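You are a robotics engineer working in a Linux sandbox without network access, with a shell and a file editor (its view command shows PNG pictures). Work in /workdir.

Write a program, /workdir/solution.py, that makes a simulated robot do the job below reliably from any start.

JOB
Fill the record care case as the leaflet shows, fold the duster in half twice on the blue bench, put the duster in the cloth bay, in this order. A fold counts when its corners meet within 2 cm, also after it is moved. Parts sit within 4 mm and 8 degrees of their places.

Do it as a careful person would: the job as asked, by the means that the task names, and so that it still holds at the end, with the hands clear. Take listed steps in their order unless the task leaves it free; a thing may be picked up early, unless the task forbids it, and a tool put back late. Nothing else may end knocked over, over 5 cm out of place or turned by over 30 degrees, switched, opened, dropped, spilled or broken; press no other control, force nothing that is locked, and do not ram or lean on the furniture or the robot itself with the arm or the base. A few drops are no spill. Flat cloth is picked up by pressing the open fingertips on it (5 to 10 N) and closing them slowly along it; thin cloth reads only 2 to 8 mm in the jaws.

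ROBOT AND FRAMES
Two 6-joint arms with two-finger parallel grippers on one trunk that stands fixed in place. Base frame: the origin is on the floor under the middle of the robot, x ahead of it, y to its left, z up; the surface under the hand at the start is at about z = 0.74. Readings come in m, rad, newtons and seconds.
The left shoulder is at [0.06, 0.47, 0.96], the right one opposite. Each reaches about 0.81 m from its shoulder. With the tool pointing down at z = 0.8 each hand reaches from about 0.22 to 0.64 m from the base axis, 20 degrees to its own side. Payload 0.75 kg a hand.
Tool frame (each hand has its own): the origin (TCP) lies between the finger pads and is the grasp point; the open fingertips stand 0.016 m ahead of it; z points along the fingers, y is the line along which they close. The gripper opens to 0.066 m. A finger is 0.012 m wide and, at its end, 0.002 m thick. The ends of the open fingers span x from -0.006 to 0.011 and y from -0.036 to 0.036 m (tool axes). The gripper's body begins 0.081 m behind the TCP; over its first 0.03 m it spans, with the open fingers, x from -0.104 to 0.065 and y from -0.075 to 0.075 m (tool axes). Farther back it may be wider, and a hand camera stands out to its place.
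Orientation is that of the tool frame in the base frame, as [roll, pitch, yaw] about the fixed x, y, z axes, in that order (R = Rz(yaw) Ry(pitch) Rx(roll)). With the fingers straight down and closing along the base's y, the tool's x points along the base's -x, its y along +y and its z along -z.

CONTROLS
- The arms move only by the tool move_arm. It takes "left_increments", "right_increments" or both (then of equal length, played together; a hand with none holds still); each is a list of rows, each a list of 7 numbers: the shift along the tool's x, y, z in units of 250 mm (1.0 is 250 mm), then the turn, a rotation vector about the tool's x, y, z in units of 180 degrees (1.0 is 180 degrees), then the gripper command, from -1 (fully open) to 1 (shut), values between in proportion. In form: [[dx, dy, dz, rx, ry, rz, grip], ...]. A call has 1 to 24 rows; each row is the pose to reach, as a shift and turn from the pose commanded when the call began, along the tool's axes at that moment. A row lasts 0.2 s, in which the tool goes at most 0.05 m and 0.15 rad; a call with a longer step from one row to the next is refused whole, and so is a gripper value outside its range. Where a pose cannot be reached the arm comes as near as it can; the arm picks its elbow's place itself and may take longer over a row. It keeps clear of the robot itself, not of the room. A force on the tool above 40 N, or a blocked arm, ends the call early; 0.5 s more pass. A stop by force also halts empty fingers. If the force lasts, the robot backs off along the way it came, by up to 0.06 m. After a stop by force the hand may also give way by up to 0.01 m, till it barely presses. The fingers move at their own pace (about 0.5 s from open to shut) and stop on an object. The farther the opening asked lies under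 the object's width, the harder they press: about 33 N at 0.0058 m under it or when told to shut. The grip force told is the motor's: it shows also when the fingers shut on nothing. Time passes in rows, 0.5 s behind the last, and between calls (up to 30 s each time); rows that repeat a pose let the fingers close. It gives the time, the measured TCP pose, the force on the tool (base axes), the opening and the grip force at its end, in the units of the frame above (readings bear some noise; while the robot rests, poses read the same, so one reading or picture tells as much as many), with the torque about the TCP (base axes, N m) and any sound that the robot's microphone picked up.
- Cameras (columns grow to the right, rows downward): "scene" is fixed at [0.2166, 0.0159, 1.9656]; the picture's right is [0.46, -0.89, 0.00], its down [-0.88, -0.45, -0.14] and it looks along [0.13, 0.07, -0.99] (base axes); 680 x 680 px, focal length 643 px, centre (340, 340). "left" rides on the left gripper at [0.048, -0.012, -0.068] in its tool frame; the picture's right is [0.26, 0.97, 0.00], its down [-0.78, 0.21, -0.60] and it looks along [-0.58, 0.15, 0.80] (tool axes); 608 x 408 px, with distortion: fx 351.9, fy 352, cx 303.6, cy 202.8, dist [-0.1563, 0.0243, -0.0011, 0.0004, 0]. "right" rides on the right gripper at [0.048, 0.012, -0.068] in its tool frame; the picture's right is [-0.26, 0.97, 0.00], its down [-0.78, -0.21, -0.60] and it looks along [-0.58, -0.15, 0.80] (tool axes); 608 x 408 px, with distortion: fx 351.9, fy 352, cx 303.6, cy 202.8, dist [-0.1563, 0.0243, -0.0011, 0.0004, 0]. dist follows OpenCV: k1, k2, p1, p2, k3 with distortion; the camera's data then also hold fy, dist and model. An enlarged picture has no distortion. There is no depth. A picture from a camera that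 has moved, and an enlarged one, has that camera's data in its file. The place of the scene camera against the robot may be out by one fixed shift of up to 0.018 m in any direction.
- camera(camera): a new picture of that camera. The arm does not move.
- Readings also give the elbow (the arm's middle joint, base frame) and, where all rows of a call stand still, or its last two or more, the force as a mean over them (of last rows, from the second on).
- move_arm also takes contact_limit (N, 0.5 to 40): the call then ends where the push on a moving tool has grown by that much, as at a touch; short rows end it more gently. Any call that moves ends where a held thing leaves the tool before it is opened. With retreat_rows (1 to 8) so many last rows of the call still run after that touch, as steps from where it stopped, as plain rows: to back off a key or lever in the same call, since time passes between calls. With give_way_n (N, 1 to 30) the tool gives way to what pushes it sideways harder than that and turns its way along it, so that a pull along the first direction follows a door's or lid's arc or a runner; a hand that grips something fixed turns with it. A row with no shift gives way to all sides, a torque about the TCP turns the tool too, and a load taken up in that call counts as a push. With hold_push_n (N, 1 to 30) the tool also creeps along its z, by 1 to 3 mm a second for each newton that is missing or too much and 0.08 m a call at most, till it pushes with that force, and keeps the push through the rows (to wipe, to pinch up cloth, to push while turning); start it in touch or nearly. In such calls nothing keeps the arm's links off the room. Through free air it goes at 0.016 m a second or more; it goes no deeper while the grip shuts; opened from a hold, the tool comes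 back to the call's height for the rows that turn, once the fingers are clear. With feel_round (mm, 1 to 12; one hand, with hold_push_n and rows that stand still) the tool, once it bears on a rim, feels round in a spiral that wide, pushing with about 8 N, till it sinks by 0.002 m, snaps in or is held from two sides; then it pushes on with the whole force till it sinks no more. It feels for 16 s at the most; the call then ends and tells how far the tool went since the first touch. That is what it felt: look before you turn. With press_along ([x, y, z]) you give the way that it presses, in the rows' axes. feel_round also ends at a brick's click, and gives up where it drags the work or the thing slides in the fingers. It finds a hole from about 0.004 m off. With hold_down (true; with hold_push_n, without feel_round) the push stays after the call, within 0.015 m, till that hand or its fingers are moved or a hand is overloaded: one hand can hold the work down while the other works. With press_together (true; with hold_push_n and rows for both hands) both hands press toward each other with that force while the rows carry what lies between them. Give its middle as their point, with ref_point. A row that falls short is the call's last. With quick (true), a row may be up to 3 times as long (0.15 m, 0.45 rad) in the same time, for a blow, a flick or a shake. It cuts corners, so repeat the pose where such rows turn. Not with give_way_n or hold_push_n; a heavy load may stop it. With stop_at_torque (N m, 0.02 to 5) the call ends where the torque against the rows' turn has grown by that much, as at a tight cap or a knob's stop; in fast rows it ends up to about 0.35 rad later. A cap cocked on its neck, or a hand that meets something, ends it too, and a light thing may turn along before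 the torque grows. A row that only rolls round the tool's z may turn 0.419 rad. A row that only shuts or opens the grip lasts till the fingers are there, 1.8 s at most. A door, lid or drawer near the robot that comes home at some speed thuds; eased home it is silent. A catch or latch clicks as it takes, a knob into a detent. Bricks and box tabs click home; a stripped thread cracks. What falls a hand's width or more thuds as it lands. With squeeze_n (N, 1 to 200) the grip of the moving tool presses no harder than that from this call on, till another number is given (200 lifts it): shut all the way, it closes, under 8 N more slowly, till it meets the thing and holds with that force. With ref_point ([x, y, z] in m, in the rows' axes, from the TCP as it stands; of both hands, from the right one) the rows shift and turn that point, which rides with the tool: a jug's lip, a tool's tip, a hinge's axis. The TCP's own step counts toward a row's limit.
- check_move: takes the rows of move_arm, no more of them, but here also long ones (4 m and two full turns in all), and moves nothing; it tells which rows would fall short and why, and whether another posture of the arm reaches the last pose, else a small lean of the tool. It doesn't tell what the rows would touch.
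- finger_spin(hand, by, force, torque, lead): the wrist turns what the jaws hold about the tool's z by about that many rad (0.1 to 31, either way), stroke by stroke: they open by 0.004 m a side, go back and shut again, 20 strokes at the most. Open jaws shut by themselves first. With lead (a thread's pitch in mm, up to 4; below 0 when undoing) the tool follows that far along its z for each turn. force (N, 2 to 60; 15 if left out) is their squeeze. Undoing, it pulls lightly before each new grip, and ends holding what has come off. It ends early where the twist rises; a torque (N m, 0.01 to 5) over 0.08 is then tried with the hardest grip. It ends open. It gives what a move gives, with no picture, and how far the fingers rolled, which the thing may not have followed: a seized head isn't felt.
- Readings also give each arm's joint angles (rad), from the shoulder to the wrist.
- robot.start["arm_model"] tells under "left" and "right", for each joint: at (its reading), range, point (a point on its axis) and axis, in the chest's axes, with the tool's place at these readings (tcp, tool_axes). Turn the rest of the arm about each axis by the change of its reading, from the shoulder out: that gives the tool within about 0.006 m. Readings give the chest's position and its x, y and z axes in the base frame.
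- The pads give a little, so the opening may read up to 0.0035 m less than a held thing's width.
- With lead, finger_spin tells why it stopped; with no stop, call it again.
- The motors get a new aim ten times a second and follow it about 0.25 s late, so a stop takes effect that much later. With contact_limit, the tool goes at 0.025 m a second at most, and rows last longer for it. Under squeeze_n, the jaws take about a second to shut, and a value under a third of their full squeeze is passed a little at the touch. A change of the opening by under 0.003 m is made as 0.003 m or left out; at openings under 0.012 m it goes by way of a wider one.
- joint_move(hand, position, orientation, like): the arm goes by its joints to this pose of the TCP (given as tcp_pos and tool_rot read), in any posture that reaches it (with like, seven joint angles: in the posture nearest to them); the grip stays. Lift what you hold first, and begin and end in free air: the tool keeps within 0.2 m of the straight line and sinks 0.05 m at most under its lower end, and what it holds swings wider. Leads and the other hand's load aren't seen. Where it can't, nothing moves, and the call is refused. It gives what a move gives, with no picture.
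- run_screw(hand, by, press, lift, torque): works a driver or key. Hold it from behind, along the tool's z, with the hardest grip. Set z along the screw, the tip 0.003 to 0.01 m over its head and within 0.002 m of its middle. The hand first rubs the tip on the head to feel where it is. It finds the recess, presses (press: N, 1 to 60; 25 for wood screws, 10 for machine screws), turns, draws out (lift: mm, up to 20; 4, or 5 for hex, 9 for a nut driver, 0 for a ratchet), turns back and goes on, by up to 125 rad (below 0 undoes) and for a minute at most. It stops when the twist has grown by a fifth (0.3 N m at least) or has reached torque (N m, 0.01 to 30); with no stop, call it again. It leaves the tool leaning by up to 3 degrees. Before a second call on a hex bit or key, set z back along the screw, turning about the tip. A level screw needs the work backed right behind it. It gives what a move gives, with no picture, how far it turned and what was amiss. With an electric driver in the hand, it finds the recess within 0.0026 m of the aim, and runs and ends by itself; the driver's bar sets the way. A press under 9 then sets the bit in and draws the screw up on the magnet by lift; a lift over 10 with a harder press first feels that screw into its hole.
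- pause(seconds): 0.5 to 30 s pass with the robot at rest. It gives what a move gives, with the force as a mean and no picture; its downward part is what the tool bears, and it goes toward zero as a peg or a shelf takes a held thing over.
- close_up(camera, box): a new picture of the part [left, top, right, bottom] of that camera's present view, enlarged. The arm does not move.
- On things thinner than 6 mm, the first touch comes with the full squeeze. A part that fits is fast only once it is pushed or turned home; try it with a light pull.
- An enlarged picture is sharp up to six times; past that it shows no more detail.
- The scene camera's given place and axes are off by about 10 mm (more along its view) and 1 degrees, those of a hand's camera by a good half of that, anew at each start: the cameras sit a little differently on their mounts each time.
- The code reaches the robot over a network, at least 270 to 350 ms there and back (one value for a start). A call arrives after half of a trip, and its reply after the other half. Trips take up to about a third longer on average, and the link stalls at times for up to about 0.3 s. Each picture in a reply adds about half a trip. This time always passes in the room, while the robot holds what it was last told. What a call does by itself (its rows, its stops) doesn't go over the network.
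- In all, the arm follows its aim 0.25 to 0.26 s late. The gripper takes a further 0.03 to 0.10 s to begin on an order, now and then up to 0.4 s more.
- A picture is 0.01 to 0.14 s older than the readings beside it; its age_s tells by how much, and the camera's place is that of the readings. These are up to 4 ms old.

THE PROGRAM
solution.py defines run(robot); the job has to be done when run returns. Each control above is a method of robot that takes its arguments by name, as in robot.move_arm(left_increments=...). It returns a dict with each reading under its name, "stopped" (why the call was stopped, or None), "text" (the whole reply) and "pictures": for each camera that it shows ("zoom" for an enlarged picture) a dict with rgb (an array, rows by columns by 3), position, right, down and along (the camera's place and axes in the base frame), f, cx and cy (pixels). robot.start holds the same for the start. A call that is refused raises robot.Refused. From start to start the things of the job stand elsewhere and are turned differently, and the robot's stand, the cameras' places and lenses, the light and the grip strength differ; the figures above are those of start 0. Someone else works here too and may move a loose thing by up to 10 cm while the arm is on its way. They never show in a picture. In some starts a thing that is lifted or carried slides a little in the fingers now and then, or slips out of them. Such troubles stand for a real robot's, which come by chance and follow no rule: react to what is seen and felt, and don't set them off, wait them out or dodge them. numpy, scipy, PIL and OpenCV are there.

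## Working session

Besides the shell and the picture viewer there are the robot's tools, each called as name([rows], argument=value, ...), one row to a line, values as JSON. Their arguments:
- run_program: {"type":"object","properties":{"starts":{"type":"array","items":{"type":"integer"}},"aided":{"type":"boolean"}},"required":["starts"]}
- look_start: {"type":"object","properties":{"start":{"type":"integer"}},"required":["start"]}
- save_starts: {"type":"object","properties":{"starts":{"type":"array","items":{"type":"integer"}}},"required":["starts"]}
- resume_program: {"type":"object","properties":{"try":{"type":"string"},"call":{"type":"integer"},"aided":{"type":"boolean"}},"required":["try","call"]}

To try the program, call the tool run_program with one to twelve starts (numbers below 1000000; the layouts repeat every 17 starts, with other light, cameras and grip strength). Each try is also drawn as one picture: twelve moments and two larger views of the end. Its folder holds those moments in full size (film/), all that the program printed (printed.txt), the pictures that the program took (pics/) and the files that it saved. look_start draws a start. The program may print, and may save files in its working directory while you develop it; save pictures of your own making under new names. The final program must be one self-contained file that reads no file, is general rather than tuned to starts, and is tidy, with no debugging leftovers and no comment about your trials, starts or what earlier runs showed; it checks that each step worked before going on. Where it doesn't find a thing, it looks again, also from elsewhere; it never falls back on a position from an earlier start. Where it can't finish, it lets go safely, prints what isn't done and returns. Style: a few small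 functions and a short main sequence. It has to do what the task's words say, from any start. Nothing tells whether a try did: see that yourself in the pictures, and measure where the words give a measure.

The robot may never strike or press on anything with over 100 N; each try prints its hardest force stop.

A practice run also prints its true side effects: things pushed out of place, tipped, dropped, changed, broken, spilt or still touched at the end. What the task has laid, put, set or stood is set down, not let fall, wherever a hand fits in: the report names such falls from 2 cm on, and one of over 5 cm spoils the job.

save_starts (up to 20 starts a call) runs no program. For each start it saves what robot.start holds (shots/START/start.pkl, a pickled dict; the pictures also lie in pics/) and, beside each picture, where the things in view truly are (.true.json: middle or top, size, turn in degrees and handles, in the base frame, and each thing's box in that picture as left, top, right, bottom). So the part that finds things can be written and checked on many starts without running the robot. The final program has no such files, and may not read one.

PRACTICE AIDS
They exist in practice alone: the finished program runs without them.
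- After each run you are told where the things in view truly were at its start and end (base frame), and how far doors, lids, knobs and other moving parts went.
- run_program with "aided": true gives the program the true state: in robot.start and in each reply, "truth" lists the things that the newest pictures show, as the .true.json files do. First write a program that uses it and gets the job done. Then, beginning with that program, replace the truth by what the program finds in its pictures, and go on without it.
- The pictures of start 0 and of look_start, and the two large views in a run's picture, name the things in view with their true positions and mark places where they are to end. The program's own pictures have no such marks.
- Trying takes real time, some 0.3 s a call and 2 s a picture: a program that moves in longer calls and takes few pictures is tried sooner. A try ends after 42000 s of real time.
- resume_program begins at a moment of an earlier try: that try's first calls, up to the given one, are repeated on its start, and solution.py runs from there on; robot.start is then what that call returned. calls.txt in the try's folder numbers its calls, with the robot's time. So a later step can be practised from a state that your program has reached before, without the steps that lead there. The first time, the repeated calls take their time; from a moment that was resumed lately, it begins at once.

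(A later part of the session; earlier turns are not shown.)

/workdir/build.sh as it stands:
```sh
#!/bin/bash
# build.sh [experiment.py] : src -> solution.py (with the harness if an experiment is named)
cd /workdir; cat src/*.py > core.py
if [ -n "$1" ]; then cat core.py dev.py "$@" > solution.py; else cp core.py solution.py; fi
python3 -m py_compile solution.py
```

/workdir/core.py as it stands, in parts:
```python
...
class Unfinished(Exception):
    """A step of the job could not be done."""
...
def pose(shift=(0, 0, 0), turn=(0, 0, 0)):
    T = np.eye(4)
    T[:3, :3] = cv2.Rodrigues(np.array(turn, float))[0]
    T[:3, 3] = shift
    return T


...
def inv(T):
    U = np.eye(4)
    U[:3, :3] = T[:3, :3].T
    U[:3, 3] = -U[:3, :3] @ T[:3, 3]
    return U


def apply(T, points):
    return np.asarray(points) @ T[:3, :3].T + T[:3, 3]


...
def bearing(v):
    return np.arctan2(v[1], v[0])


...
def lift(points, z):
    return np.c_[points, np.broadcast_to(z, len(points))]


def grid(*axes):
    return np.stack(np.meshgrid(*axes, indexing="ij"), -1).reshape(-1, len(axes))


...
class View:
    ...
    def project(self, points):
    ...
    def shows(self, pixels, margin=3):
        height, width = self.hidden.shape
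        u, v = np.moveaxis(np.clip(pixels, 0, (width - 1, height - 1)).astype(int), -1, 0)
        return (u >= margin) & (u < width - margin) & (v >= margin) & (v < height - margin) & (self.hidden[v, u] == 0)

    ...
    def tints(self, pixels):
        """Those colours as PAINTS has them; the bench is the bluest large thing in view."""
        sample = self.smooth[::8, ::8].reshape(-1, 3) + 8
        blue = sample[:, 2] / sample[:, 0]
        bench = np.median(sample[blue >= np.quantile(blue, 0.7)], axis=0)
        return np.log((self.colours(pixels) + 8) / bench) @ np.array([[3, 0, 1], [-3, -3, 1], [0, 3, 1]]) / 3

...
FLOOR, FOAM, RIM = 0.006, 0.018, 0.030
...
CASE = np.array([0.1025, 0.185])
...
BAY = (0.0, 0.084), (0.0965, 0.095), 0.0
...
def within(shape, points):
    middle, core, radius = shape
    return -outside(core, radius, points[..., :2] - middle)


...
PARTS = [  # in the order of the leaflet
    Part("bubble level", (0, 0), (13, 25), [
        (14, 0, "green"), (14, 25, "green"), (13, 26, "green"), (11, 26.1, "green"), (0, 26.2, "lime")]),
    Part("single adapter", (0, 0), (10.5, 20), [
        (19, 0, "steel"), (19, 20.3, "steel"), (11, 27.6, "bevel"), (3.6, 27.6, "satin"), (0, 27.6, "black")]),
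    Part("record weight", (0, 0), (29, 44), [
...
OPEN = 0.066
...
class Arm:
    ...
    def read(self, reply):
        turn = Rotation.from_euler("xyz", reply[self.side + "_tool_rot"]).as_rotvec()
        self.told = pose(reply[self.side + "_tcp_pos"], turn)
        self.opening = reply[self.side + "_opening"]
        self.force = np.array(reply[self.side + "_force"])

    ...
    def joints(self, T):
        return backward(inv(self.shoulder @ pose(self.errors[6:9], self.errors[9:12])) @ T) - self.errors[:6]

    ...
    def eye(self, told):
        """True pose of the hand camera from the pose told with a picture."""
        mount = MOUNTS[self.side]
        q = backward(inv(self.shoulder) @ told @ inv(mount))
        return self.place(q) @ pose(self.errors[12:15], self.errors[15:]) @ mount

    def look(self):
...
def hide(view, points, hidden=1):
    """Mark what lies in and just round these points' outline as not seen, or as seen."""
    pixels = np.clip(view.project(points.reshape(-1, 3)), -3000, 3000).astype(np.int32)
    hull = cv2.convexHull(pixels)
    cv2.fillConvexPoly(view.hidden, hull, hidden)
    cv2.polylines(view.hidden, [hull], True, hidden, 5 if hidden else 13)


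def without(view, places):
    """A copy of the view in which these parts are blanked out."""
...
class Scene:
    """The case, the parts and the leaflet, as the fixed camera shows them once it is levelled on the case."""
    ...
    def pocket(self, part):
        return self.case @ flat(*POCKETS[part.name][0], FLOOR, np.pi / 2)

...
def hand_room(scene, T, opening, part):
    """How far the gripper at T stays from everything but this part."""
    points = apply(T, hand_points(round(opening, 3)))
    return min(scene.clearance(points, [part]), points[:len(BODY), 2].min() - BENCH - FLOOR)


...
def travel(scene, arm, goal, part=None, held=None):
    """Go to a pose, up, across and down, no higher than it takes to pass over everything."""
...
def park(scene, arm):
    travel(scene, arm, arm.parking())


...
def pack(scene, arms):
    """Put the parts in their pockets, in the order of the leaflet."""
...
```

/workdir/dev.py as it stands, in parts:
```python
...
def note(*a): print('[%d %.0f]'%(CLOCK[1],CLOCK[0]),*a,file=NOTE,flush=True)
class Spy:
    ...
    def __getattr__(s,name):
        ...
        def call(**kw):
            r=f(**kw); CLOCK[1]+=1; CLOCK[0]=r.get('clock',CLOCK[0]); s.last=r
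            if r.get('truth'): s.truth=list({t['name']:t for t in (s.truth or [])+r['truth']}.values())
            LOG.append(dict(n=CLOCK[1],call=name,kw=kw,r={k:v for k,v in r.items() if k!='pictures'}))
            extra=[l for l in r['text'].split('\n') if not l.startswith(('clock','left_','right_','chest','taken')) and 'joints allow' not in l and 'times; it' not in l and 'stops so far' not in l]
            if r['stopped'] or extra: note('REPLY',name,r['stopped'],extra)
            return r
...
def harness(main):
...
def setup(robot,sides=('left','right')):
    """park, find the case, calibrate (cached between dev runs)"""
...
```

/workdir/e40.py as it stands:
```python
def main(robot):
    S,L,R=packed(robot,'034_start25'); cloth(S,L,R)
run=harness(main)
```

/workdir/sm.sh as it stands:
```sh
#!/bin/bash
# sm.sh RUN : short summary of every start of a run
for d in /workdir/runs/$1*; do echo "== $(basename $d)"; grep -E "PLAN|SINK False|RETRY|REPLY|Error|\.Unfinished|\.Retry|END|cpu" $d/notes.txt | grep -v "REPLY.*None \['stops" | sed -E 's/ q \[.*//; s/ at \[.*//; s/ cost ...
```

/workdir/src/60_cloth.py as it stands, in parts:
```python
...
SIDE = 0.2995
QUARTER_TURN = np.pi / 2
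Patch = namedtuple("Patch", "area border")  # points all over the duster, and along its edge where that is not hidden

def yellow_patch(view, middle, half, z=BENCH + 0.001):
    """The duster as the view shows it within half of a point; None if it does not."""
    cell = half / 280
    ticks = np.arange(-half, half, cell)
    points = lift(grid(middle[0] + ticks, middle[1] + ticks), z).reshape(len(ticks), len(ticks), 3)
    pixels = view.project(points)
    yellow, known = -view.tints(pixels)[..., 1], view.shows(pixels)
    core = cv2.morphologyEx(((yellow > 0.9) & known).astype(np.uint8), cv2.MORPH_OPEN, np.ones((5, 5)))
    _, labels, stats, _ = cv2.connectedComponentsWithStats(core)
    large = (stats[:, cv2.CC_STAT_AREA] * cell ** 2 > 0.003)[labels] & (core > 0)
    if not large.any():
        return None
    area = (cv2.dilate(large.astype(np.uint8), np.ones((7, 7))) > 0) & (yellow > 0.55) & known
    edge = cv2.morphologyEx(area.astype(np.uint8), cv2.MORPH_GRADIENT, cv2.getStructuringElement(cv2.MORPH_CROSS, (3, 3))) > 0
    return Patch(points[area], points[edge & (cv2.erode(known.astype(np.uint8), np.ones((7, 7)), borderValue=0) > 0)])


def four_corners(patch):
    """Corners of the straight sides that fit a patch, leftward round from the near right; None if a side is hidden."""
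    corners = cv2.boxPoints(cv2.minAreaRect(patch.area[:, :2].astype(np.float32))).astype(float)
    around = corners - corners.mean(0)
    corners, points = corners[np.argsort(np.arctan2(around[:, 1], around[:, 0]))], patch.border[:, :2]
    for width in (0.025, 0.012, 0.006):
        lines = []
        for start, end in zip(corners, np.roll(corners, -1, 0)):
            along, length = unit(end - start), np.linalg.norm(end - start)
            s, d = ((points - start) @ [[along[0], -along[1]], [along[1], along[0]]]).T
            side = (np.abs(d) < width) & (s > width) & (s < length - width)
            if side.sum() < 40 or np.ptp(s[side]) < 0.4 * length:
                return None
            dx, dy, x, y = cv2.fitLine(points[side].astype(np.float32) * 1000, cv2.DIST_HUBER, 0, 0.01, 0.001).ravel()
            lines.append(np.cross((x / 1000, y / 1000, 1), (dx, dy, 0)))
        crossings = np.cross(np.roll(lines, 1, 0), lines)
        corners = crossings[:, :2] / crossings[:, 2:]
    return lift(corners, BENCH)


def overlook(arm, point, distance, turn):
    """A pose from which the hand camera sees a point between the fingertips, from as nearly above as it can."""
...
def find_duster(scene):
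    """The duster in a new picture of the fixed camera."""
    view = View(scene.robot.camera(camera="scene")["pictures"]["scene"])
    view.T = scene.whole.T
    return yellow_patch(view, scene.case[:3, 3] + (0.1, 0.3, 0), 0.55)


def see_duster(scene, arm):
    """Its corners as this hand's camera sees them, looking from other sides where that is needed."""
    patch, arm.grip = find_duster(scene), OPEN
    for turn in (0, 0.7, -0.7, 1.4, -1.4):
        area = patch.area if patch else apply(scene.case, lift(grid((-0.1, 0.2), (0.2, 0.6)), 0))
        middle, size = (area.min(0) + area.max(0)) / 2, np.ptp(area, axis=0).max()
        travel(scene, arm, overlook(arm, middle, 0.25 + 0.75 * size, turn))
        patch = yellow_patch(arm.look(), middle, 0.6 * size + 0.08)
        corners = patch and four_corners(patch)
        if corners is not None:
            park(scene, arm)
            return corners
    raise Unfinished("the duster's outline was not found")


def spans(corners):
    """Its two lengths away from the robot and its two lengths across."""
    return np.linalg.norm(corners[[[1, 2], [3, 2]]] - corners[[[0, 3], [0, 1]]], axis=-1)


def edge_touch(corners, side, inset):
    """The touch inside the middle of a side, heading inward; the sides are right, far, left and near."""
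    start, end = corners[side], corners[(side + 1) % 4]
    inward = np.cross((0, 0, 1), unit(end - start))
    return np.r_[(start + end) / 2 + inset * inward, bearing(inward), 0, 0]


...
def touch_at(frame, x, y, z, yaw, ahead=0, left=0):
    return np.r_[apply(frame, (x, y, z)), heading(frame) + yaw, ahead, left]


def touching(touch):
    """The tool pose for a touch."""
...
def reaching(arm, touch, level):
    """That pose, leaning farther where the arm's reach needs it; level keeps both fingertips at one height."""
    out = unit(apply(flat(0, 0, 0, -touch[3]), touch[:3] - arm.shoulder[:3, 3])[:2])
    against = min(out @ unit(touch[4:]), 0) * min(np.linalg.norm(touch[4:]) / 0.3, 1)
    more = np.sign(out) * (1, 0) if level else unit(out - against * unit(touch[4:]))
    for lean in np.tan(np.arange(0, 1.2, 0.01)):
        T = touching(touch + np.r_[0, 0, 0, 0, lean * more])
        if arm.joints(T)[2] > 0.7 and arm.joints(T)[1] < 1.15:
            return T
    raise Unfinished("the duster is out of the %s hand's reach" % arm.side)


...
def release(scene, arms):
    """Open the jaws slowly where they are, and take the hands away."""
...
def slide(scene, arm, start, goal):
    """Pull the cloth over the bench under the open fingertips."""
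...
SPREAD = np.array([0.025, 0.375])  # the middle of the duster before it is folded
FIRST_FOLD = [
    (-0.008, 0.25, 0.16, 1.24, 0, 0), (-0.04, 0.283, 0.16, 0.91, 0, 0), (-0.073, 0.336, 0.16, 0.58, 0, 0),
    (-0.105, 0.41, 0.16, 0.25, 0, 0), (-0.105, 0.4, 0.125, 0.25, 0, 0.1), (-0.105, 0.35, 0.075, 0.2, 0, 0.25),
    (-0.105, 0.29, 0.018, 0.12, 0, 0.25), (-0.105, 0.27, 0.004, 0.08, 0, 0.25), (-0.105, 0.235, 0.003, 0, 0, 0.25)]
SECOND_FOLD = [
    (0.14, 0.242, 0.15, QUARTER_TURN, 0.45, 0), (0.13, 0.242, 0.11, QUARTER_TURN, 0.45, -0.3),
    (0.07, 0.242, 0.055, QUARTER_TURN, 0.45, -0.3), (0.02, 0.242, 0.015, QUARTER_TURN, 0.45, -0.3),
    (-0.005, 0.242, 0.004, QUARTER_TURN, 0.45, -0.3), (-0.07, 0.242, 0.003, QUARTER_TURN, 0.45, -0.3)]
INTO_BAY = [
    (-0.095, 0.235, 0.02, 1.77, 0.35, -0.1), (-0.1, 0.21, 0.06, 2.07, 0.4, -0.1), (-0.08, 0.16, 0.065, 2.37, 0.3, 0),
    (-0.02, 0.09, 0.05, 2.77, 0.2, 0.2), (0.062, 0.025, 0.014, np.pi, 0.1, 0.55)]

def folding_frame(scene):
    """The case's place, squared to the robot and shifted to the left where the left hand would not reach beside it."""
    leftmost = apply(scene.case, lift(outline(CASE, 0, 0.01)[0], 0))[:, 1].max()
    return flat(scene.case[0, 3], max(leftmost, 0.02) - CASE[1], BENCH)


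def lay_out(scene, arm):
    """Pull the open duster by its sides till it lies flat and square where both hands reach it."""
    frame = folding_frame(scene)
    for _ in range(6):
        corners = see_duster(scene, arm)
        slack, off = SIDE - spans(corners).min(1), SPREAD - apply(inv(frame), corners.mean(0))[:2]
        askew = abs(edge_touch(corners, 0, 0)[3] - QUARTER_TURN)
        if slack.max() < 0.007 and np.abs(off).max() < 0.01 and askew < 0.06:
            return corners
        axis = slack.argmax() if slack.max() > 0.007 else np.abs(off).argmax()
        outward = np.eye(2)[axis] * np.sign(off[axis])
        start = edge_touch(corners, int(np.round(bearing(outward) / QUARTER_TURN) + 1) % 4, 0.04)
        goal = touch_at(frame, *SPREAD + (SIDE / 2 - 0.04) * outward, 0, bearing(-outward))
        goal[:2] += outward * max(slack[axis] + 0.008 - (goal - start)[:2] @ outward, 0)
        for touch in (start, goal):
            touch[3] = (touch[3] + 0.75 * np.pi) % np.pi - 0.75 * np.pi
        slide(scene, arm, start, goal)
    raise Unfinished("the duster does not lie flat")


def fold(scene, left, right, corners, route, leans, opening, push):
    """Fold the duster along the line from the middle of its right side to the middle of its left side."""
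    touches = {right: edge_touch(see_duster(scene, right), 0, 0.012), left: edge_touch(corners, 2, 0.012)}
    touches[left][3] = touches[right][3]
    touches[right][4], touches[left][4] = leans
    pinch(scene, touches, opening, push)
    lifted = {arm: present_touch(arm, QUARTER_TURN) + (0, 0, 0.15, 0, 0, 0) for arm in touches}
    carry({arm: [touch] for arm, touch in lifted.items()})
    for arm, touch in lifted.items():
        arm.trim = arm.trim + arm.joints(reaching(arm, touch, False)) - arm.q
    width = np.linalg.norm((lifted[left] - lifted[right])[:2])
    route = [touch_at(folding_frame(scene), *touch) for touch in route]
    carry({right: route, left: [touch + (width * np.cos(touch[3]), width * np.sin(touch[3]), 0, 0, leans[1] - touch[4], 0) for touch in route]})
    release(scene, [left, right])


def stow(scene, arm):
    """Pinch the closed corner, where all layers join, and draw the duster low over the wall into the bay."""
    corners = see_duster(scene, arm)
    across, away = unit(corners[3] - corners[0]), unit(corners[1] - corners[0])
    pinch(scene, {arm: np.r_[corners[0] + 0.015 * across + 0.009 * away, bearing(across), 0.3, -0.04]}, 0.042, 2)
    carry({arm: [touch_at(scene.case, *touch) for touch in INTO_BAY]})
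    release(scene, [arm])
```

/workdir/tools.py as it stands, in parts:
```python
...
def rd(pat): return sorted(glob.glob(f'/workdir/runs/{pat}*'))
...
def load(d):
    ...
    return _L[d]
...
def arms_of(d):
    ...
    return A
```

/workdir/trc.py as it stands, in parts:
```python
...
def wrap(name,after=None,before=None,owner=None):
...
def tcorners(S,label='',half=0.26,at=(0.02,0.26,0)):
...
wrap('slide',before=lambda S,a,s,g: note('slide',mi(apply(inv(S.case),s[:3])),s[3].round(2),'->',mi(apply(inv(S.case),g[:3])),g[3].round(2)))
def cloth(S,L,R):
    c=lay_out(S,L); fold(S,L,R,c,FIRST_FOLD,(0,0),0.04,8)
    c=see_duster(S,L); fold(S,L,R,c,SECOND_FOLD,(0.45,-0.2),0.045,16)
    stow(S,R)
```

```bash
cd /workdir && python3 - <<'EOF'
p='src/60_cloth.py'; s=open(p).read()
a=s.index('def yellow_patch'); b=s.index('def four_corners')
s=s[:a]+'''def yellow_patch(view, middle, half, faint=0.5):
    """The duster as the view shows it within half of a point, with what its sheen makes faint; None if it does not."""
    cell = half / 280
    ticks = np.arange(-half, half, cell)
    points = lift(grid(middle[0] + ticks, middle[1] + ticks), middle[2]).reshape(len(ticks), len(ticks), 3)
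    pixels = view.project(points)
    yellow, known = -view.tints(pixels)[..., 1], view.shows(pixels)
    _, labels = cv2.connectedComponents(cv2.morphologyEx(((yellow > faint) & known).astype(np.uint8), cv2.MORPH_OPEN, np.ones((3, 3))))
    area = ((np.bincount(labels.ravel(), (yellow > 0.8).ravel()) * cell ** 2 > 0.002)[labels] & (labels > 0)).astype(np.uint8)
    if not area.any():
        return None
    cv2.drawContours(area, cv2.findContours(area, cv2.RETR_EXTERNAL, cv2.CHAIN_APPROX_NONE)[0], -1, 1, -1)
    edge = cv2.morphologyEx(area, cv2.MORPH_GRADIENT, cv2.getStructuringElement(cv2.MORPH_CROSS, (3, 3)))
    return Patch(points[area > 0], points[edge & cv2.erode(known.astype(np.uint8), np.ones((7, 7)), borderValue=0) > 0])


def beside_case(scene, view):
    """The view with the case and its parts blanked out."""
    view = without(view, scene.places)
    hide(view, apply(scene.case, grid((-1, 1), (-1, 1), (0, 1)) * (*CASE, RIM)))
    return view


'''+s[b:]
s=s.replace("return yellow_patch(view, scene.case[:3, 3] + (0.1, 0.3, 0), 0.55)","return yellow_patch(beside_case(scene, view), scene.case[:3, 3] + (0.1, 0.3, 0), 0.55)")
s=s.replace("patch = yellow_patch(arm.look(), middle, 0.6 * size + 0.08)","patch = yellow_patch(beside_case(scene, arm.look()), middle, 0.6 * size + 0.08)")
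s=s.replace("""    (-0.02, 0.09, 0.05, 2.77, 0.2, 0.2), (0.062, 0.025, 0.014, np.pi, 0.1, 0.55)]""","""    (-0.02, 0.09, 0.05, 2.77, 0.1, 0.15), (0.062, 0.025, 0.014, np.pi, -0.35, 0.5)]""")
s=s.replace("""    for lean in np.tan(np.arange(0, 1.2, 0.01)):
        T = touching(touch + np.r_[0, 0, 0, 0, lean * more])""","""    for way, lean in product((more, out), np.tan(np.arange(0, 1.0, 0.01))):
        T = touching(touch + np.r_[0, 0, 0, 0, lean * way])""")
s=s.replace("if slack.max() < 0.007 and np.abs(off).max() < 0.01 and askew < 0.06:","if slack.max() < 0.009 and np.abs(off).max() < 0.015 and askew < 0.08:").replace("if slack.max() > 0.007 else","if slack.max() > 0.009 else")
open(p,'w').write(s)
EOF
./build.sh trc.py e40.py
cat > t21.py <<'EOF'
from tools import *
d=rd('066')[0]; D=load(d); L,R=arms_of(d); R.read(D['log'][-1]['r'])
for dy in (0,-0.2):
  S=Scene.__new__(Scene); S.case=case=pose((0,dy,0))@D['keep']['case']; S.leaflet=None; S.places={p:S.pocket(p) for p in PARTS}
  route=[touch_at(case,*t) for t in INTO_BAY]
  for a,b in zip(route,route[1:]):
    for k in (.33,.66,1):
        t=a+(b-a)*k
        T=reaching(R,t,False); print(t.round(3),np.degrees(R.joints(T)).round(),np.degrees(np.arccos(-T[2,2])).round(),(hand_room(S,T,0.02,None)*1000).round())
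S.case=D['keep']['case'];S.places={p:S.pocket(p) for p in PARTS}
for v in D['views']:
    if np.any(v['meta'].get('dist',0)):
        V=view(d,v['n']); c=four_corners(yellow_patch(beside_case(S,V),apply(S.case,(0.03,0.37,0)),0.28)); tn=max([n for n in D['keep']['corners'] if n<v['n']],default=None)
        if tn is None or c is None: print(v['n'],c is None); continue
        t=D['keep']['corners'][tn]; dd=np.linalg.norm(t[:,None,:2]-c[:,:2],axis=-1); print(v['n'],(spans(c)*1000).round().ravel(),((t[:,:2]-c[dd.argmin(1),:2])*1000).round().ravel())
EOF
python3 t21.py
```

```text
[ 0.306  0.087  0.773  1.889  0.366 -0.1  ] [ 61.  48.  70.  16.  46. -53.] 21.0 18.0
[ 0.305  0.078  0.786  1.988  0.383 -0.1  ] [ 60.  45.  72.  20.  48. -62.] 22.0 20.0
[ 0.303  0.07   0.8    2.09   0.4   -0.1  ] [ 59.  43.  73.  23.  50. -70.] 22.0 29.0
[ 0.31   0.054  0.802  2.189  0.367 -0.067] [ 57.  44.  72.  23.  56. -77.] 20.0 31.0
[ 0.317  0.037  0.803  2.288  0.334 -0.034] [ 55.  44.  70.  22.  61. -83.] 19.0 33.0
[0.324 0.02  0.805 2.39  0.3   0.   ] [ 54.  45.  68.  20.  67. -89.] 17.0 35.0
[ 0.344 -0.002  0.8    2.522  0.234  0.05 ] [ 52.  47.  64.  15.  74. -96.] 13.0 32.0
[ 0.365 -0.025  0.795  2.654  0.168  0.099] [  51.   50.   60.   10.   79. -102.] 11.0 40.0
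[ 0.386 -0.048  0.79   2.79   0.1    0.15 ] [  50.   51.   58.    4.   82. -110.] 10.0 55.0
[ 0.413 -0.069  0.778  2.913 -0.048  0.265] [  51.   55.   54.   -7.   85. -112.] 15.0 53.0
[ 0.441 -0.09   0.766  3.035 -0.197  0.381] [  51.   56.   56.  -18.   82. -114.] 23.0 39.0
[ 0.469 -0.112  0.754  3.162 -0.35   0.5  ] [  51.   56.   62.  -29.   76. -112.] 31.0 21.0
[ 0.306 -0.113  0.773  1.889  0.366 -0.1  ] [ 47.  23. 118.  34.  29. -87.] 21.0 18.0
[ 0.305 -0.122  0.786  1.988  0.383 -0.1  ] [ 45.  21. 118.  36.  33. -94.] 22.0 20.0
[ 0.303 -0.13   0.8    2.09   0.4   -0.1  ] [  43.   19.  118.   36.   38. -101.] 22.0 29.0
[ 0.31  -0.146  0.802  2.189  0.367 -0.067] [  40.   20.  116.   32.   43. -105.] 20.0 31.0
[ 0.317 -0.163  0.803  2.288  0.334 -0.034] [  38.   20.  114.   28.   48. -109.] 19.0 33.0
[ 0.324 -0.18   0.805  2.39   0.3    0.   ] [  37.   21.  112.   23.   53. -113.] 17.0 35.0
[ 0.344 -0.202  0.8    2.522  0.234  0.05 ] [  35.   23.  109.   16.   57. -117.] 13.0 32.0
[ 0.365 -0.225  0.795  2.654  0.168  0.099] [  33.   25.  106.    9.   60. -122.] 11.0 40.0
[ 0.386 -0.248  0.79   2.79   0.1    0.15 ] [  32.   27.  104.    1.   60. -126.] 10.0 55.0
[ 0.413 -0.269  0.778  2.913 -0.048  0.265] [  34.   30.  103.  -12.   59. -123.] 15.0 53.0
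[ 0.441 -0.29   0.766  3.035 -0.197  0.381] [  34.   32.  104.  -26.   55. -117.] 23.0 39.0
[ 0.469 -0.312  0.754  3.162 -0.35   0.5  ] [  34.   34.  107.  -43.   49. -108.] 31.0 21.0
7 False
21 [296. 293. 301. 296.] [-1. -0.  2.  2.  2.  0. -1.  0.]
35 [296. 301. 299. 290.] [ 1. -1.  2. -1.  1. -1. -3.  4.]
47 [291. 298. 299. 299.] [-2. -1.  1.  0.  2. -1. -1. -2.]
61 [298. 300. 296. 292.] [ 0. -1.  4. -2.  1. -2. -3.  3.]
75 [296. 294. 298. 298.] [-1. -1.  2.  1.  3.  1. -1. -1.]
81 [297. 294. 298. 298.] [-2. -2.  3. -0.  4.  1. -1. -1.]
117 [298. 302. 149. 149.] [-2. -1.  1. -3. -1. -5. -4. -1.]
123 [298. 302. 143. 148.] [-2. -2.  1. -5. -1. -7. -4. -2.]
163 [142. 149. 140. 150.] [ -4.  -4. -11. -18.  -3.  -6.  -2. -16.]
```

```bash
cd /workdir && python3 - <<'EOF'
p='src/60_cloth.py'; s=open(p).read()
a=s.index('def lay_out'); b=s.index('def fold(')
s=s[:a]+'''def next_pull(scene, corners):
    """The pull by one side that the open duster needs to lie flat and square where both hands reach it, if any."""
    frame = folding_frame(scene)
    slack, off = SIDE - spans(corners).min(1), SPREAD - apply(inv(frame), corners.mean(0))[:2]
    askew = abs(edge_touch(corners, 0, 0)[3] - QUARTER_TURN)
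    if slack.max() < 0.011 and np.abs(off).max() < 0.015 and askew < 0.08:
        return None
    axis = slack.argmax() if slack.max() > 0.011 else np.abs(off).argmax()
    outward = np.eye(2)[axis] * np.sign(off[axis])
    start = edge_touch(corners, int(np.round(bearing(outward) / QUARTER_TURN) + 1) % 4, 0.04)
    goal = touch_at(frame, *SPREAD + (SIDE / 2 - 0.04) * outward, 0, bearing(-outward))
    goal[:2] += outward * max(slack[axis] + 0.005 - (goal - start)[:2] @ outward, 0)
    for touch in (start, goal):
        touch[3] = (touch[3] + 0.75 * np.pi) % np.pi - 0.75 * np.pi
    return start, goal


'''+s[b:]
s+='''

def in_bay(scene, arm):
    """Whether the hand's camera shows the duster inside the bay, no larger than a neat quarter."""
    middle = apply(scene.case, (*BAY[0], FLOOR + 0.004))
    arm.grip = OPEN
    travel(scene, arm, overlook(arm, middle + (0, 0.03, 0), 0.42, 0))
    patch = yellow_patch(without(arm.look(), scene.places), middle, 0.2, faint=0.65)
    park(scene, arm)
    if patch is None:
        return False
    size = cv2.minAreaRect(patch.area[:, :2].astype(np.float32))[1]
    return within(BAY, apply(inv(scene.case), patch.area)).min() > -0.006 and max(size) < SIDE / 2 + 0.02


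def fold_and_stow(scene, left, right):
    """Look at the duster and take the next step with it, till it lies folded in the bay."""
    for _ in range(20):
        try:
            corners = see_duster(scene, left)
            length, width = spans(corners).mean(1)
            if width < 0.7 * SIDE and length < 0.7 * SIDE:
                stow(scene, right)
                break
            if width < 0.7 * SIDE:
                fold(scene, left, right, corners, SECOND_FOLD, (0.45, -0.2), 0.045, 16)
            elif pull := next_pull(scene, corners):
                slide(scene, left, *pull)
            else:
                fold(scene, left, right, corners, FIRST_FOLD, (0, 0), 0.04, 8)
        except Retry:
            release(scene, [left, right])
    if not in_bay(scene, right):
        raise Unfinished("the duster does not lie folded in its bay")
'''
open(p,'w').write(s)
s=open('trc.py').read()
s=s[:s.index('def cloth(')]+'''wrap('in_bay',lambda r,S,a: (tcorners(S,'END',0.16,(0,0.06,0)),note('IN_BAY',r)))
wrap('release',before=lambda S,arms: sys.exc_info()[1] and note('RETRY cloth',repr(sys.exc_info()[1])[:100],[a.opening for a in arms]))
'''
open('trc.py','w').write(s)
s=open('dev.py').read()
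s=s.replace("if r['stopped'] or extra: note('REPLY',name,r['stopped'],extra)","if r['stopped'] or extra: note('REPLY',name,*([r['stopped']] if r['stopped'] else extra))")
open('dev.py','w').write(s)
EOF
cat > e41.py <<'EOF'
def main(robot):
    S,L,R=setup(robot); pack(S,[L,R]); note('PACKED'); fold_and_stow(S,L,R); note('DONE')
run=harness(main)
EOF
cat > sc.sh <<'EOF'
#!/bin/bash
# sc.sh RUN : cloth summary
for d in /workdir/runs/$1*; do echo "== $(basename $d) packing: $(grep -c PLAN $d/notes.txt) moves, $(grep -c 'SINK False' $d/notes.txt) misses, retries: $(grep 'RETRY' $d/notes.txt | grep -v 'RETRY cloth' | sed -E 's/.*RETRY //; s/Retry\(//; s/ open.*//' | cut -c1-50 | tr '\n' ';')"
sed -n '/PACKED/,$p' $d/notes.txt | grep -E "PACKED|slide|pinched|TRUE|RETRY|REPLY|IN_BAY|DONE" | grep -v "left the tool" | awk '/slide/{s=1; printf "slide; "; next} /TRUE/&&s{s=0; next} {print}' | sed -E "s/^\[([0-9]+) [0-9]+\]/\1/; s/TRUE (released|END) .* d /\1 /; s/[(),']//g; s/  +/ /g" | cut -c1-100 | tr '\n' ';'; echo; grep -E "Error|\.Unfinished|\.Retry" $d/notes.txt | cut -c1-150; done
EOF
chmod +x sc.sh; ./build.sh tr.py trc.py e41.py
```

```text
(no output)
```

run_program(starts=[8,9,10,11,12,7], aided=true)

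```text
start 8: the program ran to its end; ended at 1049 s after 399 calls; force stops 0; side effects: none; picture: runs/067_start8/film.png
truly, at the start (base frame, m): wash bottle middle [0.616, -0.142, 0.788], turned -70.0 degrees; stylus fluid bottle middle [0.6, -0.244, 0.771], turned -57.0 degrees; stylus brush middle [0.507, -0.371, 0.761], turned -93.0 degrees; record weight middle [0.55, -0.088, 0.762], turned -85.0 degrees; single adapter middle [0.551, -0.167, 0.754], turned -82.0 degrees; bubble level middle [0.548, -0.248, 0.753], turned -85.0 degrees; record brush middle [0.567, 0.009, 0.755], turned -91.0 degrees; spare stylus pod middle [0.62, -0.322, 0.756], turned -108.0 degrees; duster middle [0.47, 0.271, 0.742], its own corners [[0.301, 0.39, 0.741], [0.341, 0.115, 0.741], [0.637, 0.146, 0.741], [0.594, 0.438, 0.741]], 98% lying open; blue bench top [0.625, 0.1, 0.74], turned -90.0 degrees; cloth bay top [0.4, -0.071, 0.746], turned -90.0 degrees; record care case middle [0.4, -0.155, 0.755], turned -90.0 degrees
truly, at the end (base frame, m): wash bottle middle [0.466, -0.2, 0.794], turned -100.0 degrees; stylus fluid bottle middle [0.467, -0.256, 0.777], turned -57.0 degrees; stylus brush middle [0.466, -0.309, 0.767], turned 57.0 degrees; record weight middle [0.401, -0.203, 0.768], turned -40.0 degrees; single adapter middle [0.401, -0.264, 0.76], turned -36.0 degrees; bubble level middle [0.401, -0.313, 0.759], turned 5.0 degrees; record brush middle [0.335, -0.225, 0.761], turned 90.0 degrees; spare stylus pod middle [0.334, -0.309, 0.767], turned 90.0 degrees; duster middle [0.401, -0.071, 0.75], its own corners [[0.34, 0.002, 0.75], [0.326, -0.001, 0.747], [0.33, 0.003, 0.748], [0.341, 0.004, 0.749]], 26% lying open; blue bench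 top [0.625, 0.1, 0.74], turned -90.0 degrees; cloth bay top [0.4, -0.071, 0.746], turned -90.0 degrees

start 9: the program ran to its end; ended at 701 s after 263 calls; force stops 0; side effects: rk cloth is still touched; picture: runs/067_start9/film.png
truly, at the start (base frame, m): wash bottle middle [0.633, -0.164, 0.788], turned -69.0 degrees; stylus fluid bottle middle [0.695, -0.207, 0.771], turned -76.0 degrees; stylus brush middle [0.576, -0.209, 0.761], turned -60.0 degrees; record weight middle [0.642, -0.058, 0.762], turned -104.0 degrees; single adapter middle [0.543, -0.126, 0.754], turned -114.0 degrees; bubble level middle [0.549, -0.278, 0.753], turned -62.0 degrees; record brush middle [0.564, 0.064, 0.755], turned -78.0 degrees; spare stylus pod middle [0.644, -0.343, 0.756], turned -113.0 degrees; duster middle [0.47, 0.271, 0.742], its own corners [[0.301, 0.39, 0.741], [0.341, 0.115, 0.741], [0.637, 0.146, 0.741], [0.594, 0.438, 0.741]], 98% lying open; blue bench top [0.625, 0.1, 0.74], turned -90.0 degrees; cloth bay top [0.4, -0.071, 0.746], turned -90.0 degrees
truly, at the end (base frame, m): wash bottle middle [0.469, -0.202, 0.794], turned -23.0 degrees; stylus fluid bottle middle [0.469, -0.256, 0.777], turned -29.0 degrees; stylus brush middle [0.47, -0.309, 0.767], turned 1.0 degrees; record weight middle [0.403, -0.203, 0.768], turned -73.0 degrees; bubble level middle [0.402, -0.313, 0.759], turned 27.0 degrees; record brush middle [0.337, -0.226, 0.761], turned -89.0 degrees; spare stylus pod middle [0.337, -0.309, 0.762], turned -180.0 degrees; duster middle [0.437, 0.225, 0.827], its own corners [[0.437, 0.375, 0.76], [0.423, 0.079, 0.754], [0.428, 0.079, 0.753], [0.439, 0.374, 0.76]], 6% lying open; blue bench top [0.625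, 0.1, 0.74], turned -90.0 degrees; cloth bay top [0.402, -0.071, 0.746], turned -90.0 degrees; record care case middle [0.402, -0.155, 0.755], turned -90.0 degrees; leaflet middle [0.85, -0.003, 0.873], turned -84.0 degrees
^^^^^^^^^^^^^^^^^^^^^^^^^^^^^^^^^^
  File "solution.py", line 1377, in carry
    paths = joint_paths({arm: [present_touch(arm, route[0][3]), *route] for arm, route in routes.items()}, step)
  File "solution.py", line 1338, in joint_paths
    return {arm: [arm.joints(reaching(arm, touch, level)) for touch in touches] for arm, touches in between.items()}
                             ~~~~~~~~^^^^^^^^^^^^^^^^^^^
  File "solution.py", line 1329, in reaching
    raise Unfinished("the duster is out of the %s hand's reach" % arm.side)
<run_path>.Unfinished: the duster is out of the right hand's reach

start 10: the program ran to its end; ended at 913 s after 353 calls; force stops 0; side effects: rk cloth is still touched; picture: runs/067_start10/film.png
truly, at the start (base frame, m): wash bottle middle [0.626, -0.09, 0.788], turned -96.0 degrees; stylus fluid bottle middle [0.606, -0.249, 0.771], turned -94.0 degrees; stylus brush middle [0.486, -0.365, 0.761], turned -86.0 degrees; record weight middle [0.555, -0.09, 0.762], turned -82.0 degrees; single adapter middle [0.629, -0.156, 0.754], turned -88.0 degrees; bubble level middle [0.549, -0.235, 0.753], turned -74.0 degrees; record brush middle [0.542, 0.041, 0.755], turned -88.0 degrees; spare stylus pod middle [0.611, -0.318, 0.756], turned -96.0 degrees; duster middle [0.47, 0.271, 0.742], its own corners [[0.301, 0.39, 0.741], [0.341, 0.115, 0.741], [0.637, 0.146, 0.741], [0.594, 0.439, 0.741]], 98% lying open; blue bench top [0.625, 0.1, 0.74], turned -90.0 degrees; cloth bay top [0.4, -0.071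, 0.746], turned -90.0 degrees; record care case middle [0.4, -0.155, 0.755], turned -90.0 degrees
truly, at the end (base frame, m): wash bottle middle [0.464, -0.2, 0.794], turned -50.0 degrees; stylus fluid bottle middle [0.463, -0.256, 0.777], turned -108.0 degrees; stylus brush middle [0.463, -0.309, 0.767], turned -85.0 degrees; record weight middle [0.398, -0.204, 0.768], turned -51.0 degrees; single adapter middle [0.398, -0.264, 0.76], turned 151.0 degrees; bubble level middle [0.396, -0.313, 0.759], turned 16.0 degrees; record brush middle [0.332, -0.224, 0.761], turned -91.0 degrees; spare stylus pod middle [0.331, -0.309, 0.762], turned -1.0 degrees; duster middle [0.44, 0.226, 0.83], its own corners [[0.443, 0.375, 0.764], [0.425, 0.079, 0.756], [0.432, 0.079, 0.755], [0.445, 0.376, 0.764]], 6% lying open; blue bench top [0.625, 0.1, 0.74], turned -90.0 degrees; cloth bay top [0.399, -0.071, 0.746], turned -90.0 degrees; record care case middle [0.398, -0.155, 0.755], turned -90.0 degrees; leaflet middle [0.816, -0.055, 0.873], turned -105.0 degrees
^^^^^^^^^^^^^^^^^^^^^^^^^^^^^^^^^^
  File "solution.py", line 1377, in carry
    paths = joint_paths({arm: [present_touch(arm, route[0][3]), *route] for arm, route in routes.items()}, step)
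  File "solution.py", line 1338, in joint_paths
    return {arm: [arm.joints(reaching(arm, touch, level)) for touch in touches] for arm, touches in between.items()}
                             ~~~~~~~~^^^^^^^^^^^^^^^^^^^
  File "solution.py", line 1329, in reaching
    raise Unfinished("the duster is out of the %s hand's reach" % arm.side)
<run_path>.Unfinished: the duster is out of the right hand's reach

start 11: the program ran to its end; ended at 764 s after 290 calls; force stops 0; side effects: rk cloth is still touched; picture: runs/067_start11/film.png
truly, at the start (base frame, m): wash bottle middle [0.615, -0.135, 0.788], turned -82.0 degrees; stylus fluid bottle middle [0.616, -0.207, 0.771], turned -72.0 degrees; stylus brush middle [0.572, -0.339, 0.761], turned -104.0 degrees; record weight middle [0.55, -0.083, 0.762], turned -79.0 degrees; single adapter middle [0.558, -0.165, 0.754], turned -93.0 degrees; bubble level middle [0.545, -0.278, 0.753], turned -67.0 degrees; record brush middle [0.564, 0.022, 0.755], turned -92.0 degrees; spare stylus pod middle [0.611, -0.286, 0.756], turned -49.0 degrees; duster middle [0.47, 0.271, 0.742], its own corners [[0.301, 0.39, 0.741], [0.341, 0.115, 0.741], [0.637, 0.146, 0.741], [0.594, 0.438, 0.741]], 98% lying open; blue bench top [0.625, 0.1, 0.74], turned -90.0 degrees; cloth bay top [0.4, -0.071, 0.746], turned -90.0 degrees; record care case middle [0.4, -0.155, 0.755], turned -90.0 degrees; leaflet middle [0.796, -0.204, 0.873], turned -75.0 degrees
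truly, at the end (base frame, m): wash bottle middle [0.466, -0.2, 0.794], turned -112.0 degrees; stylus fluid bottle middle [0.466, -0.257, 0.777], turned -115.0 degrees; stylus brush middle [0.467, -0.309, 0.767], turned -28.0 degrees; record weight middle [0.4, -0.204, 0.768], turned -32.0 degrees; single adapter middle [0.402, -0.264, 0.76], turned -42.0 degrees; bubble level middle [0.4, -0.313, 0.759], turned 8.0 degrees; record brush middle [0.335, -0.225, 0.761], turned -90.0 degrees; spare stylus pod middle [0.335, -0.309, 0.762], turned 0.0 degrees; duster middle [0.442, 0.225, 0.824], its own corners [[0.443, 0.375, 0.76], [0.428, 0.079, 0.751], [0.431, 0.08, 0.75], [0.447, 0.376, 0.761]], 8% lying open; blue bench top [0.625, 0.1, 0.74], turned -90.0 degrees; cloth bay top [0.4, -0.071, 0.746], turned -90.0 degrees; record care case middle [0.4, -0.155, 0.755], turned -90.0 degrees
^^^^^^^^^^^^^^^^^^^^^^^^^^^^^^^^^^
  File "solution.py", line 1377, in carry
    paths = joint_paths({arm: [present_touch(arm, route[0][3]), *route] for arm, route in routes.items()}, step)
  File "solution.py", line 1338, in joint_paths
    return {arm: [arm.joints(reaching(arm, touch, level)) for touch in touches] for arm, touches in between.items()}
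                             ~~~~~~~~^^^^^^^^^^^^^^^^^^^
  File "solution.py", line 1329, in reaching
    raise Unfinished("the duster is out of the %s hand's reach" % arm.side)
<run_path>.Unfinished: the duster is out of the right hand's reach

start 12: the program ran to its end; ended at 1303 s after 496 calls; force stops 0; side effects: none; picture: runs/067_start12/film.png
truly, at the start (base frame, m): wash bottle middle [0.63, -0.158, 0.788], turned -56.0 degrees; stylus fluid bottle middle [0.603, -0.237, 0.771], turned -107.0 degrees; stylus brush middle [0.643, -0.224, 0.761], turned -90.0 degrees; record weight middle [0.63, -0.063, 0.762], turned -98.0 degrees; single adapter middle [0.547, -0.183, 0.754], turned -65.0 degrees; bubble level middle [0.534, -0.263, 0.753], turned -95.0 degrees; record brush middle [0.571, 0.073, 0.755], turned -97.0 degrees; spare stylus pod middle [0.634, -0.31, 0.756], turned -86.0 degrees; duster middle [0.47, 0.271, 0.742], its own corners [[0.301, 0.39, 0.741], [0.341, 0.115, 0.741], [0.637, 0.146, 0.741], [0.594, 0.439, 0.741]], 98% lying open; blue bench top [0.625, 0.1, 0.74], turned -90.0 degrees; cloth bay top [0.4, -0.071, 0.746], turned -90.0 degrees; record care case middle [0.4, -0.155, 0.755], turned -90.0 degrees
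truly, at the end (base frame, m): wash bottle middle [0.595, -0.393, 0.788], turned -35.0 degrees; stylus fluid bottle middle [0.549, -0.462, 0.771], turned -127.0 degrees; stylus brush middle [0.619, -0.51, 0.761], turned -109.0 degrees; record weight middle [0.545, -0.17, 0.762], turned -98.0 degrees; single adapter middle [0.4, -0.264, 0.76], turned 10.0 degrees; bubble level middle [0.399, -0.313, 0.759], turned -4.0 degrees; record brush middle [0.429, -0.438, 0.755], turned 180.0 degrees; spare stylus pod middle [0.426, -0.099, 0.762], turned -30.0 degrees; duster middle [0.47, 0.271, 0.742], its own corners [[0.301, 0.39, 0.741], [0.341, 0.115, 0.741], [0.637, 0.146, 0.741], [0.594, 0.439, 0.741]], 98% lying open; blue bench top [0.625, 0.1, 0.74], turned -90.0 degrees; cloth bay top [0.4, -0.071, 0.746], turned -90.0 degrees
Traceback (most recent call last):
  File "solution.py", line 1545, in run
    try: main(spy)
         ~~~~^^^^^
  File "solution.py", line 1663, in main
    S,L,R=setup(robot); pack(S,[L,R]); note('PACKED'); fold_and_stow(S,L,R); note('DONE')
                        ~~~~^^^^^^^^^
  File "solution.py", line 1197, in pack
    raise Unfinished("the %s is not in its pocket" % waiting[0].name)
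<run_path>.Unfinished: the record weight is not in its pocket

start 7: the program ran to its end; ended at 683 s after 261 calls; force stops 0; side effects: none; picture: runs/067_start7/film.png
truly, at the start (base frame, m): wash bottle middle [0.683, -0.301, 0.788], turned -70.0 degrees; stylus fluid bottle middle [0.623, -0.301, 0.771], turned -59.0 degrees; stylus brush middle [0.65, -0.492, 0.761], turned -99.0 degrees; record weight middle [0.635, -0.212, 0.762], turned -78.0 degrees; single adapter middle [0.541, -0.311, 0.754], turned -95.0 degrees; bubble level middle [0.613, -0.451, 0.753], turned -89.0 degrees; record brush middle [0.543, -0.22, 0.755], turned -88.0 degrees; spare stylus pod middle [0.684, -0.413, 0.756], turned -61.0 degrees; duster middle [0.47, 0.071, 0.742], its own corners [[0.301, 0.19, 0.741], [0.341, -0.085, 0.741], [0.637, -0.054, 0.741], [0.594, 0.238, 0.741]], 98% lying open; blue bench top [0.625, -0.1, 0.74], turned -90.0 degrees; cloth bay top [0.4, -0.271, 0.746], turned -90.0 degrees; record care case middle [0.4, -0.355, 0.755], turned -90.0 degrees
truly, at the end (base frame, m): wash bottle middle [0.466, -0.4, 0.794], turned -130.0 degrees; stylus fluid bottle middle [0.467, -0.457, 0.777], turned -89.0 degrees; stylus brush middle [0.468, -0.509, 0.767], turned 171.0 degrees; record weight middle [0.402, -0.404, 0.768], turned -123.0 degrees; single adapter middle [0.402, -0.464, 0.76], turned -155.0 degrees; bubble level middle [0.401, -0.512, 0.759], turned -149.0 degrees; record brush middle [0.335, -0.425, 0.761], turned -90.0 degrees; spare stylus pod middle [0.336, -0.51, 0.762], turned 0.0 degrees; duster middle [0.436, 0.136, 0.741], its own corners [[0.582, 0.213, 0.741], [0.284, 0.199, 0.741], [0.283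, 0.197, 0.741], [0.581, 0.211, 0.741]], 51% lying open; blue bench top [0.625, -0.1, 0.74], turned -90.0 degrees; cloth bay top [0.401, -0.271, 0.746], turned -90.0 degrees
^^^^^^^^^^^^^^^^^^^^^^^^^^^^^^^^^^^^^^^^^^^^^^^^^^^^^^^^^^^^^^^^^^^^^^^^^^^
  File "solution.py", line 600, in follow
    play({self: self.leads(path, rest)})
    ~~~~^^^^^^^^^^^^^^^^^^^^^^^^^^^^^^^^
  File "solution.py", line 660, in play
    check(batch, arm.robot.move_arm(**{arm.side + "_increments": [arm.row(T) for T in batch[arm]] for arm in batch}))
    ~~~~~^^^^^^^^^^^^^^^^^^^^^^^^^^^^^^^^^^^^^^^^^^^^^^^^^^^^^^^^^^^^^^^^^^^^^^^^^^^^^^^^^^^^^^^^^^^^^^^^^^^^^^^^^^^^
  File "solution.py", line 646, in check
    raise Retry(reply["stopped"] or "out of reach")
<run_path>.Retry: out of reach
```

```bash
cd /workdir; ./sc.sh 067; ./sm.sh 067_start12
```

```text
== 067_start10 packing: 18 moves, 1 misses, retries: rb 'the record brush is not where it was');rb 'the record brush is not where it was');rb 'the record brush is not where it was');rb 'the record brush is not where it was');rb 'the record brush is not where it was');rb 'the record brush is not where it was');rb 'the record brush is not where it was');rb 'the record brush is not where it was');
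311 PACKED;slide; [352 909] pinched [r 1.7 l 1.7]; SLR=setuprobot; packS[LR]; notePACKED; fold_and_stowSLR; noteDONE;
<run_path>.Unfinished: the duster is out of the right hand's reach
== 067_start11 packing: 11 moves, 2 misses, retries: rb 'the record brush is not where it was');
246 PACKED;slide; [289 760] pinched [r 1.6 l 1.8]; SLR=setuprobot; packS[LR]; notePACKED; fold_and_stowSLR; noteDONE;
<run_path>.Unfinished: the duster is out of the right hand's reach
== 067_start12 packing: 40 moves, 0 misses, retries: ssp 'the spare stylus pod is not where it was');ssp 'the spare stylus pod is not where it was');ssp 'the spare stylus pod is not where it was');ssp 'the spare stylus pod is not where it was');ssp 'the spare stylus pod is not where it was');ssp 'the spare stylus pod is not where it was');ssp 'the spare stylus pod is not where it was');ssp 'the spare stylus pod is not where it was');ssp 'the spare stylus pod is not where it was');ssp 'the spare stylus pod is not where it was');ssp 'the spare stylus pod is not where it was');ssp 'the spare stylus pod is not where it was');ssp 'the spare stylus pod is not where it was');ssp 'the spare stylus pod is not where it was');ssp 'the spare stylus pod is not where it was');ssp 'the spare stylus pod is not where it was');ssp 'the spare stylus pod is not where it was');ssp 'the spare stylus pod is not where it was');ssp 'the spare stylus pod is not where it was');ssp 'the spare stylus pod is not where it was');ssp 'the spare stylus pod is not where it was');ssp 'the spare stylus pod is not where it was');ssp 'the spare stylus pod is not where it was');ssp 'the spare stylus pod is not where it was');ssp 'the spare stylus pod is not where it was');ssp 'the spare stylus pod is not where it was');ssp 'the spare stylus pod is not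 where it was');ssp 'the spare stylus pod is not where it was');ssp 'the spare stylus pod is not where it was');
 SLR=setuprobot; packS[LR]; notePACKED; fold_and_stowSLR; noteDONE;
<run_path>.Unfinished: the record weight is not in its pocket
== 067_start7 packing: 11 moves, 3 misses, retries: 
208 PACKED;slide; [250 657] pinched [r 1.8 l 1.8];253 REPLY move_arm left hand out of reach approached as far as the arm can: row 16 row 16: the arm w;254 REPLY move_arm stopped in row 2 left hand: the arm was blocked arm near the other arm; the comma;255 REPLY move_arm left hand out of reach approached as far as the arm can: row 3 row 3: the arm wou;256 REPLY move_arm right hand out of reach approached as far as the arm can: row 2 row 2: the arm wo;256 RETRY cloth Retryan arm is held up [0.0018 0.0018];261 REPLY move_arm right hand out of reach approached as far as the arm can: row 5 row 5: the arm wo; SLR=setuprobot; packS[LR]; notePACKED; fold_and_stowSLR; noteDONE;
<run_path>.Retry: an arm is held up
<run_path>.Retry: out of reach
== 067_start8 packing: 10 moves, 4 misses, retries: 
253 PACKED;slide; [296 770] pinched [r 1.7 l 1.7];309 released [298 299 1 1 298 299] top 0.75;341 pinched [r 1.5 l 3.0];354 released [15 5 1 12 16 6] top 0.753;383 pinched [r 2.3];393 released [15 10 2 6 16 11] top 0.764;399 END [15 10 2 6 16 11] top 0.764;399 IN_BAY True;399 DONE;
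== 067_start9 packing: 12 moves, 1 misses, retries: 
219 PACKED;slide; [262 698] pinched [r 1.8 l 1.8]; SLR=setuprobot; packS[LR]; notePACKED; fold_and_stowSLR; noteDONE;
<run_path>.Unfinished: the duster is out of the right hand's reach
== 067_start12
43 bl R 0.19 t0.0; 58 sa R 0.16 t3.4; 75 rw drag R -0.12 t44.7; 90 rb set_down L 1.61 t27.5; 105 rb set_down R 0.40 t0.0; 120 wb set_down R 0.82 t27.5; 134 sfb set_down R 0.47 t10.3; 149 sb set_down R 0.62 t24.1; 163 sb set_down R 0.39 t3.4; 177 ssp set_down R 0.89 t10.3; 191 ssp set_down R 0.56 t0.0; 207 ssp set_down R 0.25 t0.0; 210 RETRY ssp 'the spare stylus pod is not where it was') open 0.0468 take; 217 ssp set_down R 0.25 t0.0; 220 RETRY ssp 'the spare stylus pod is not where it was') open 0.0468 take; 230 RETRY ssp 'the spare stylus pod is not where it was') open 0.0468 take; 240 RETRY ssp 'the spare stylus pod is not where it was') open 0.0468 take; <run_path>.Unfinished: the record weight is not in its pocket; 496 cpu 140.085519432; 
```

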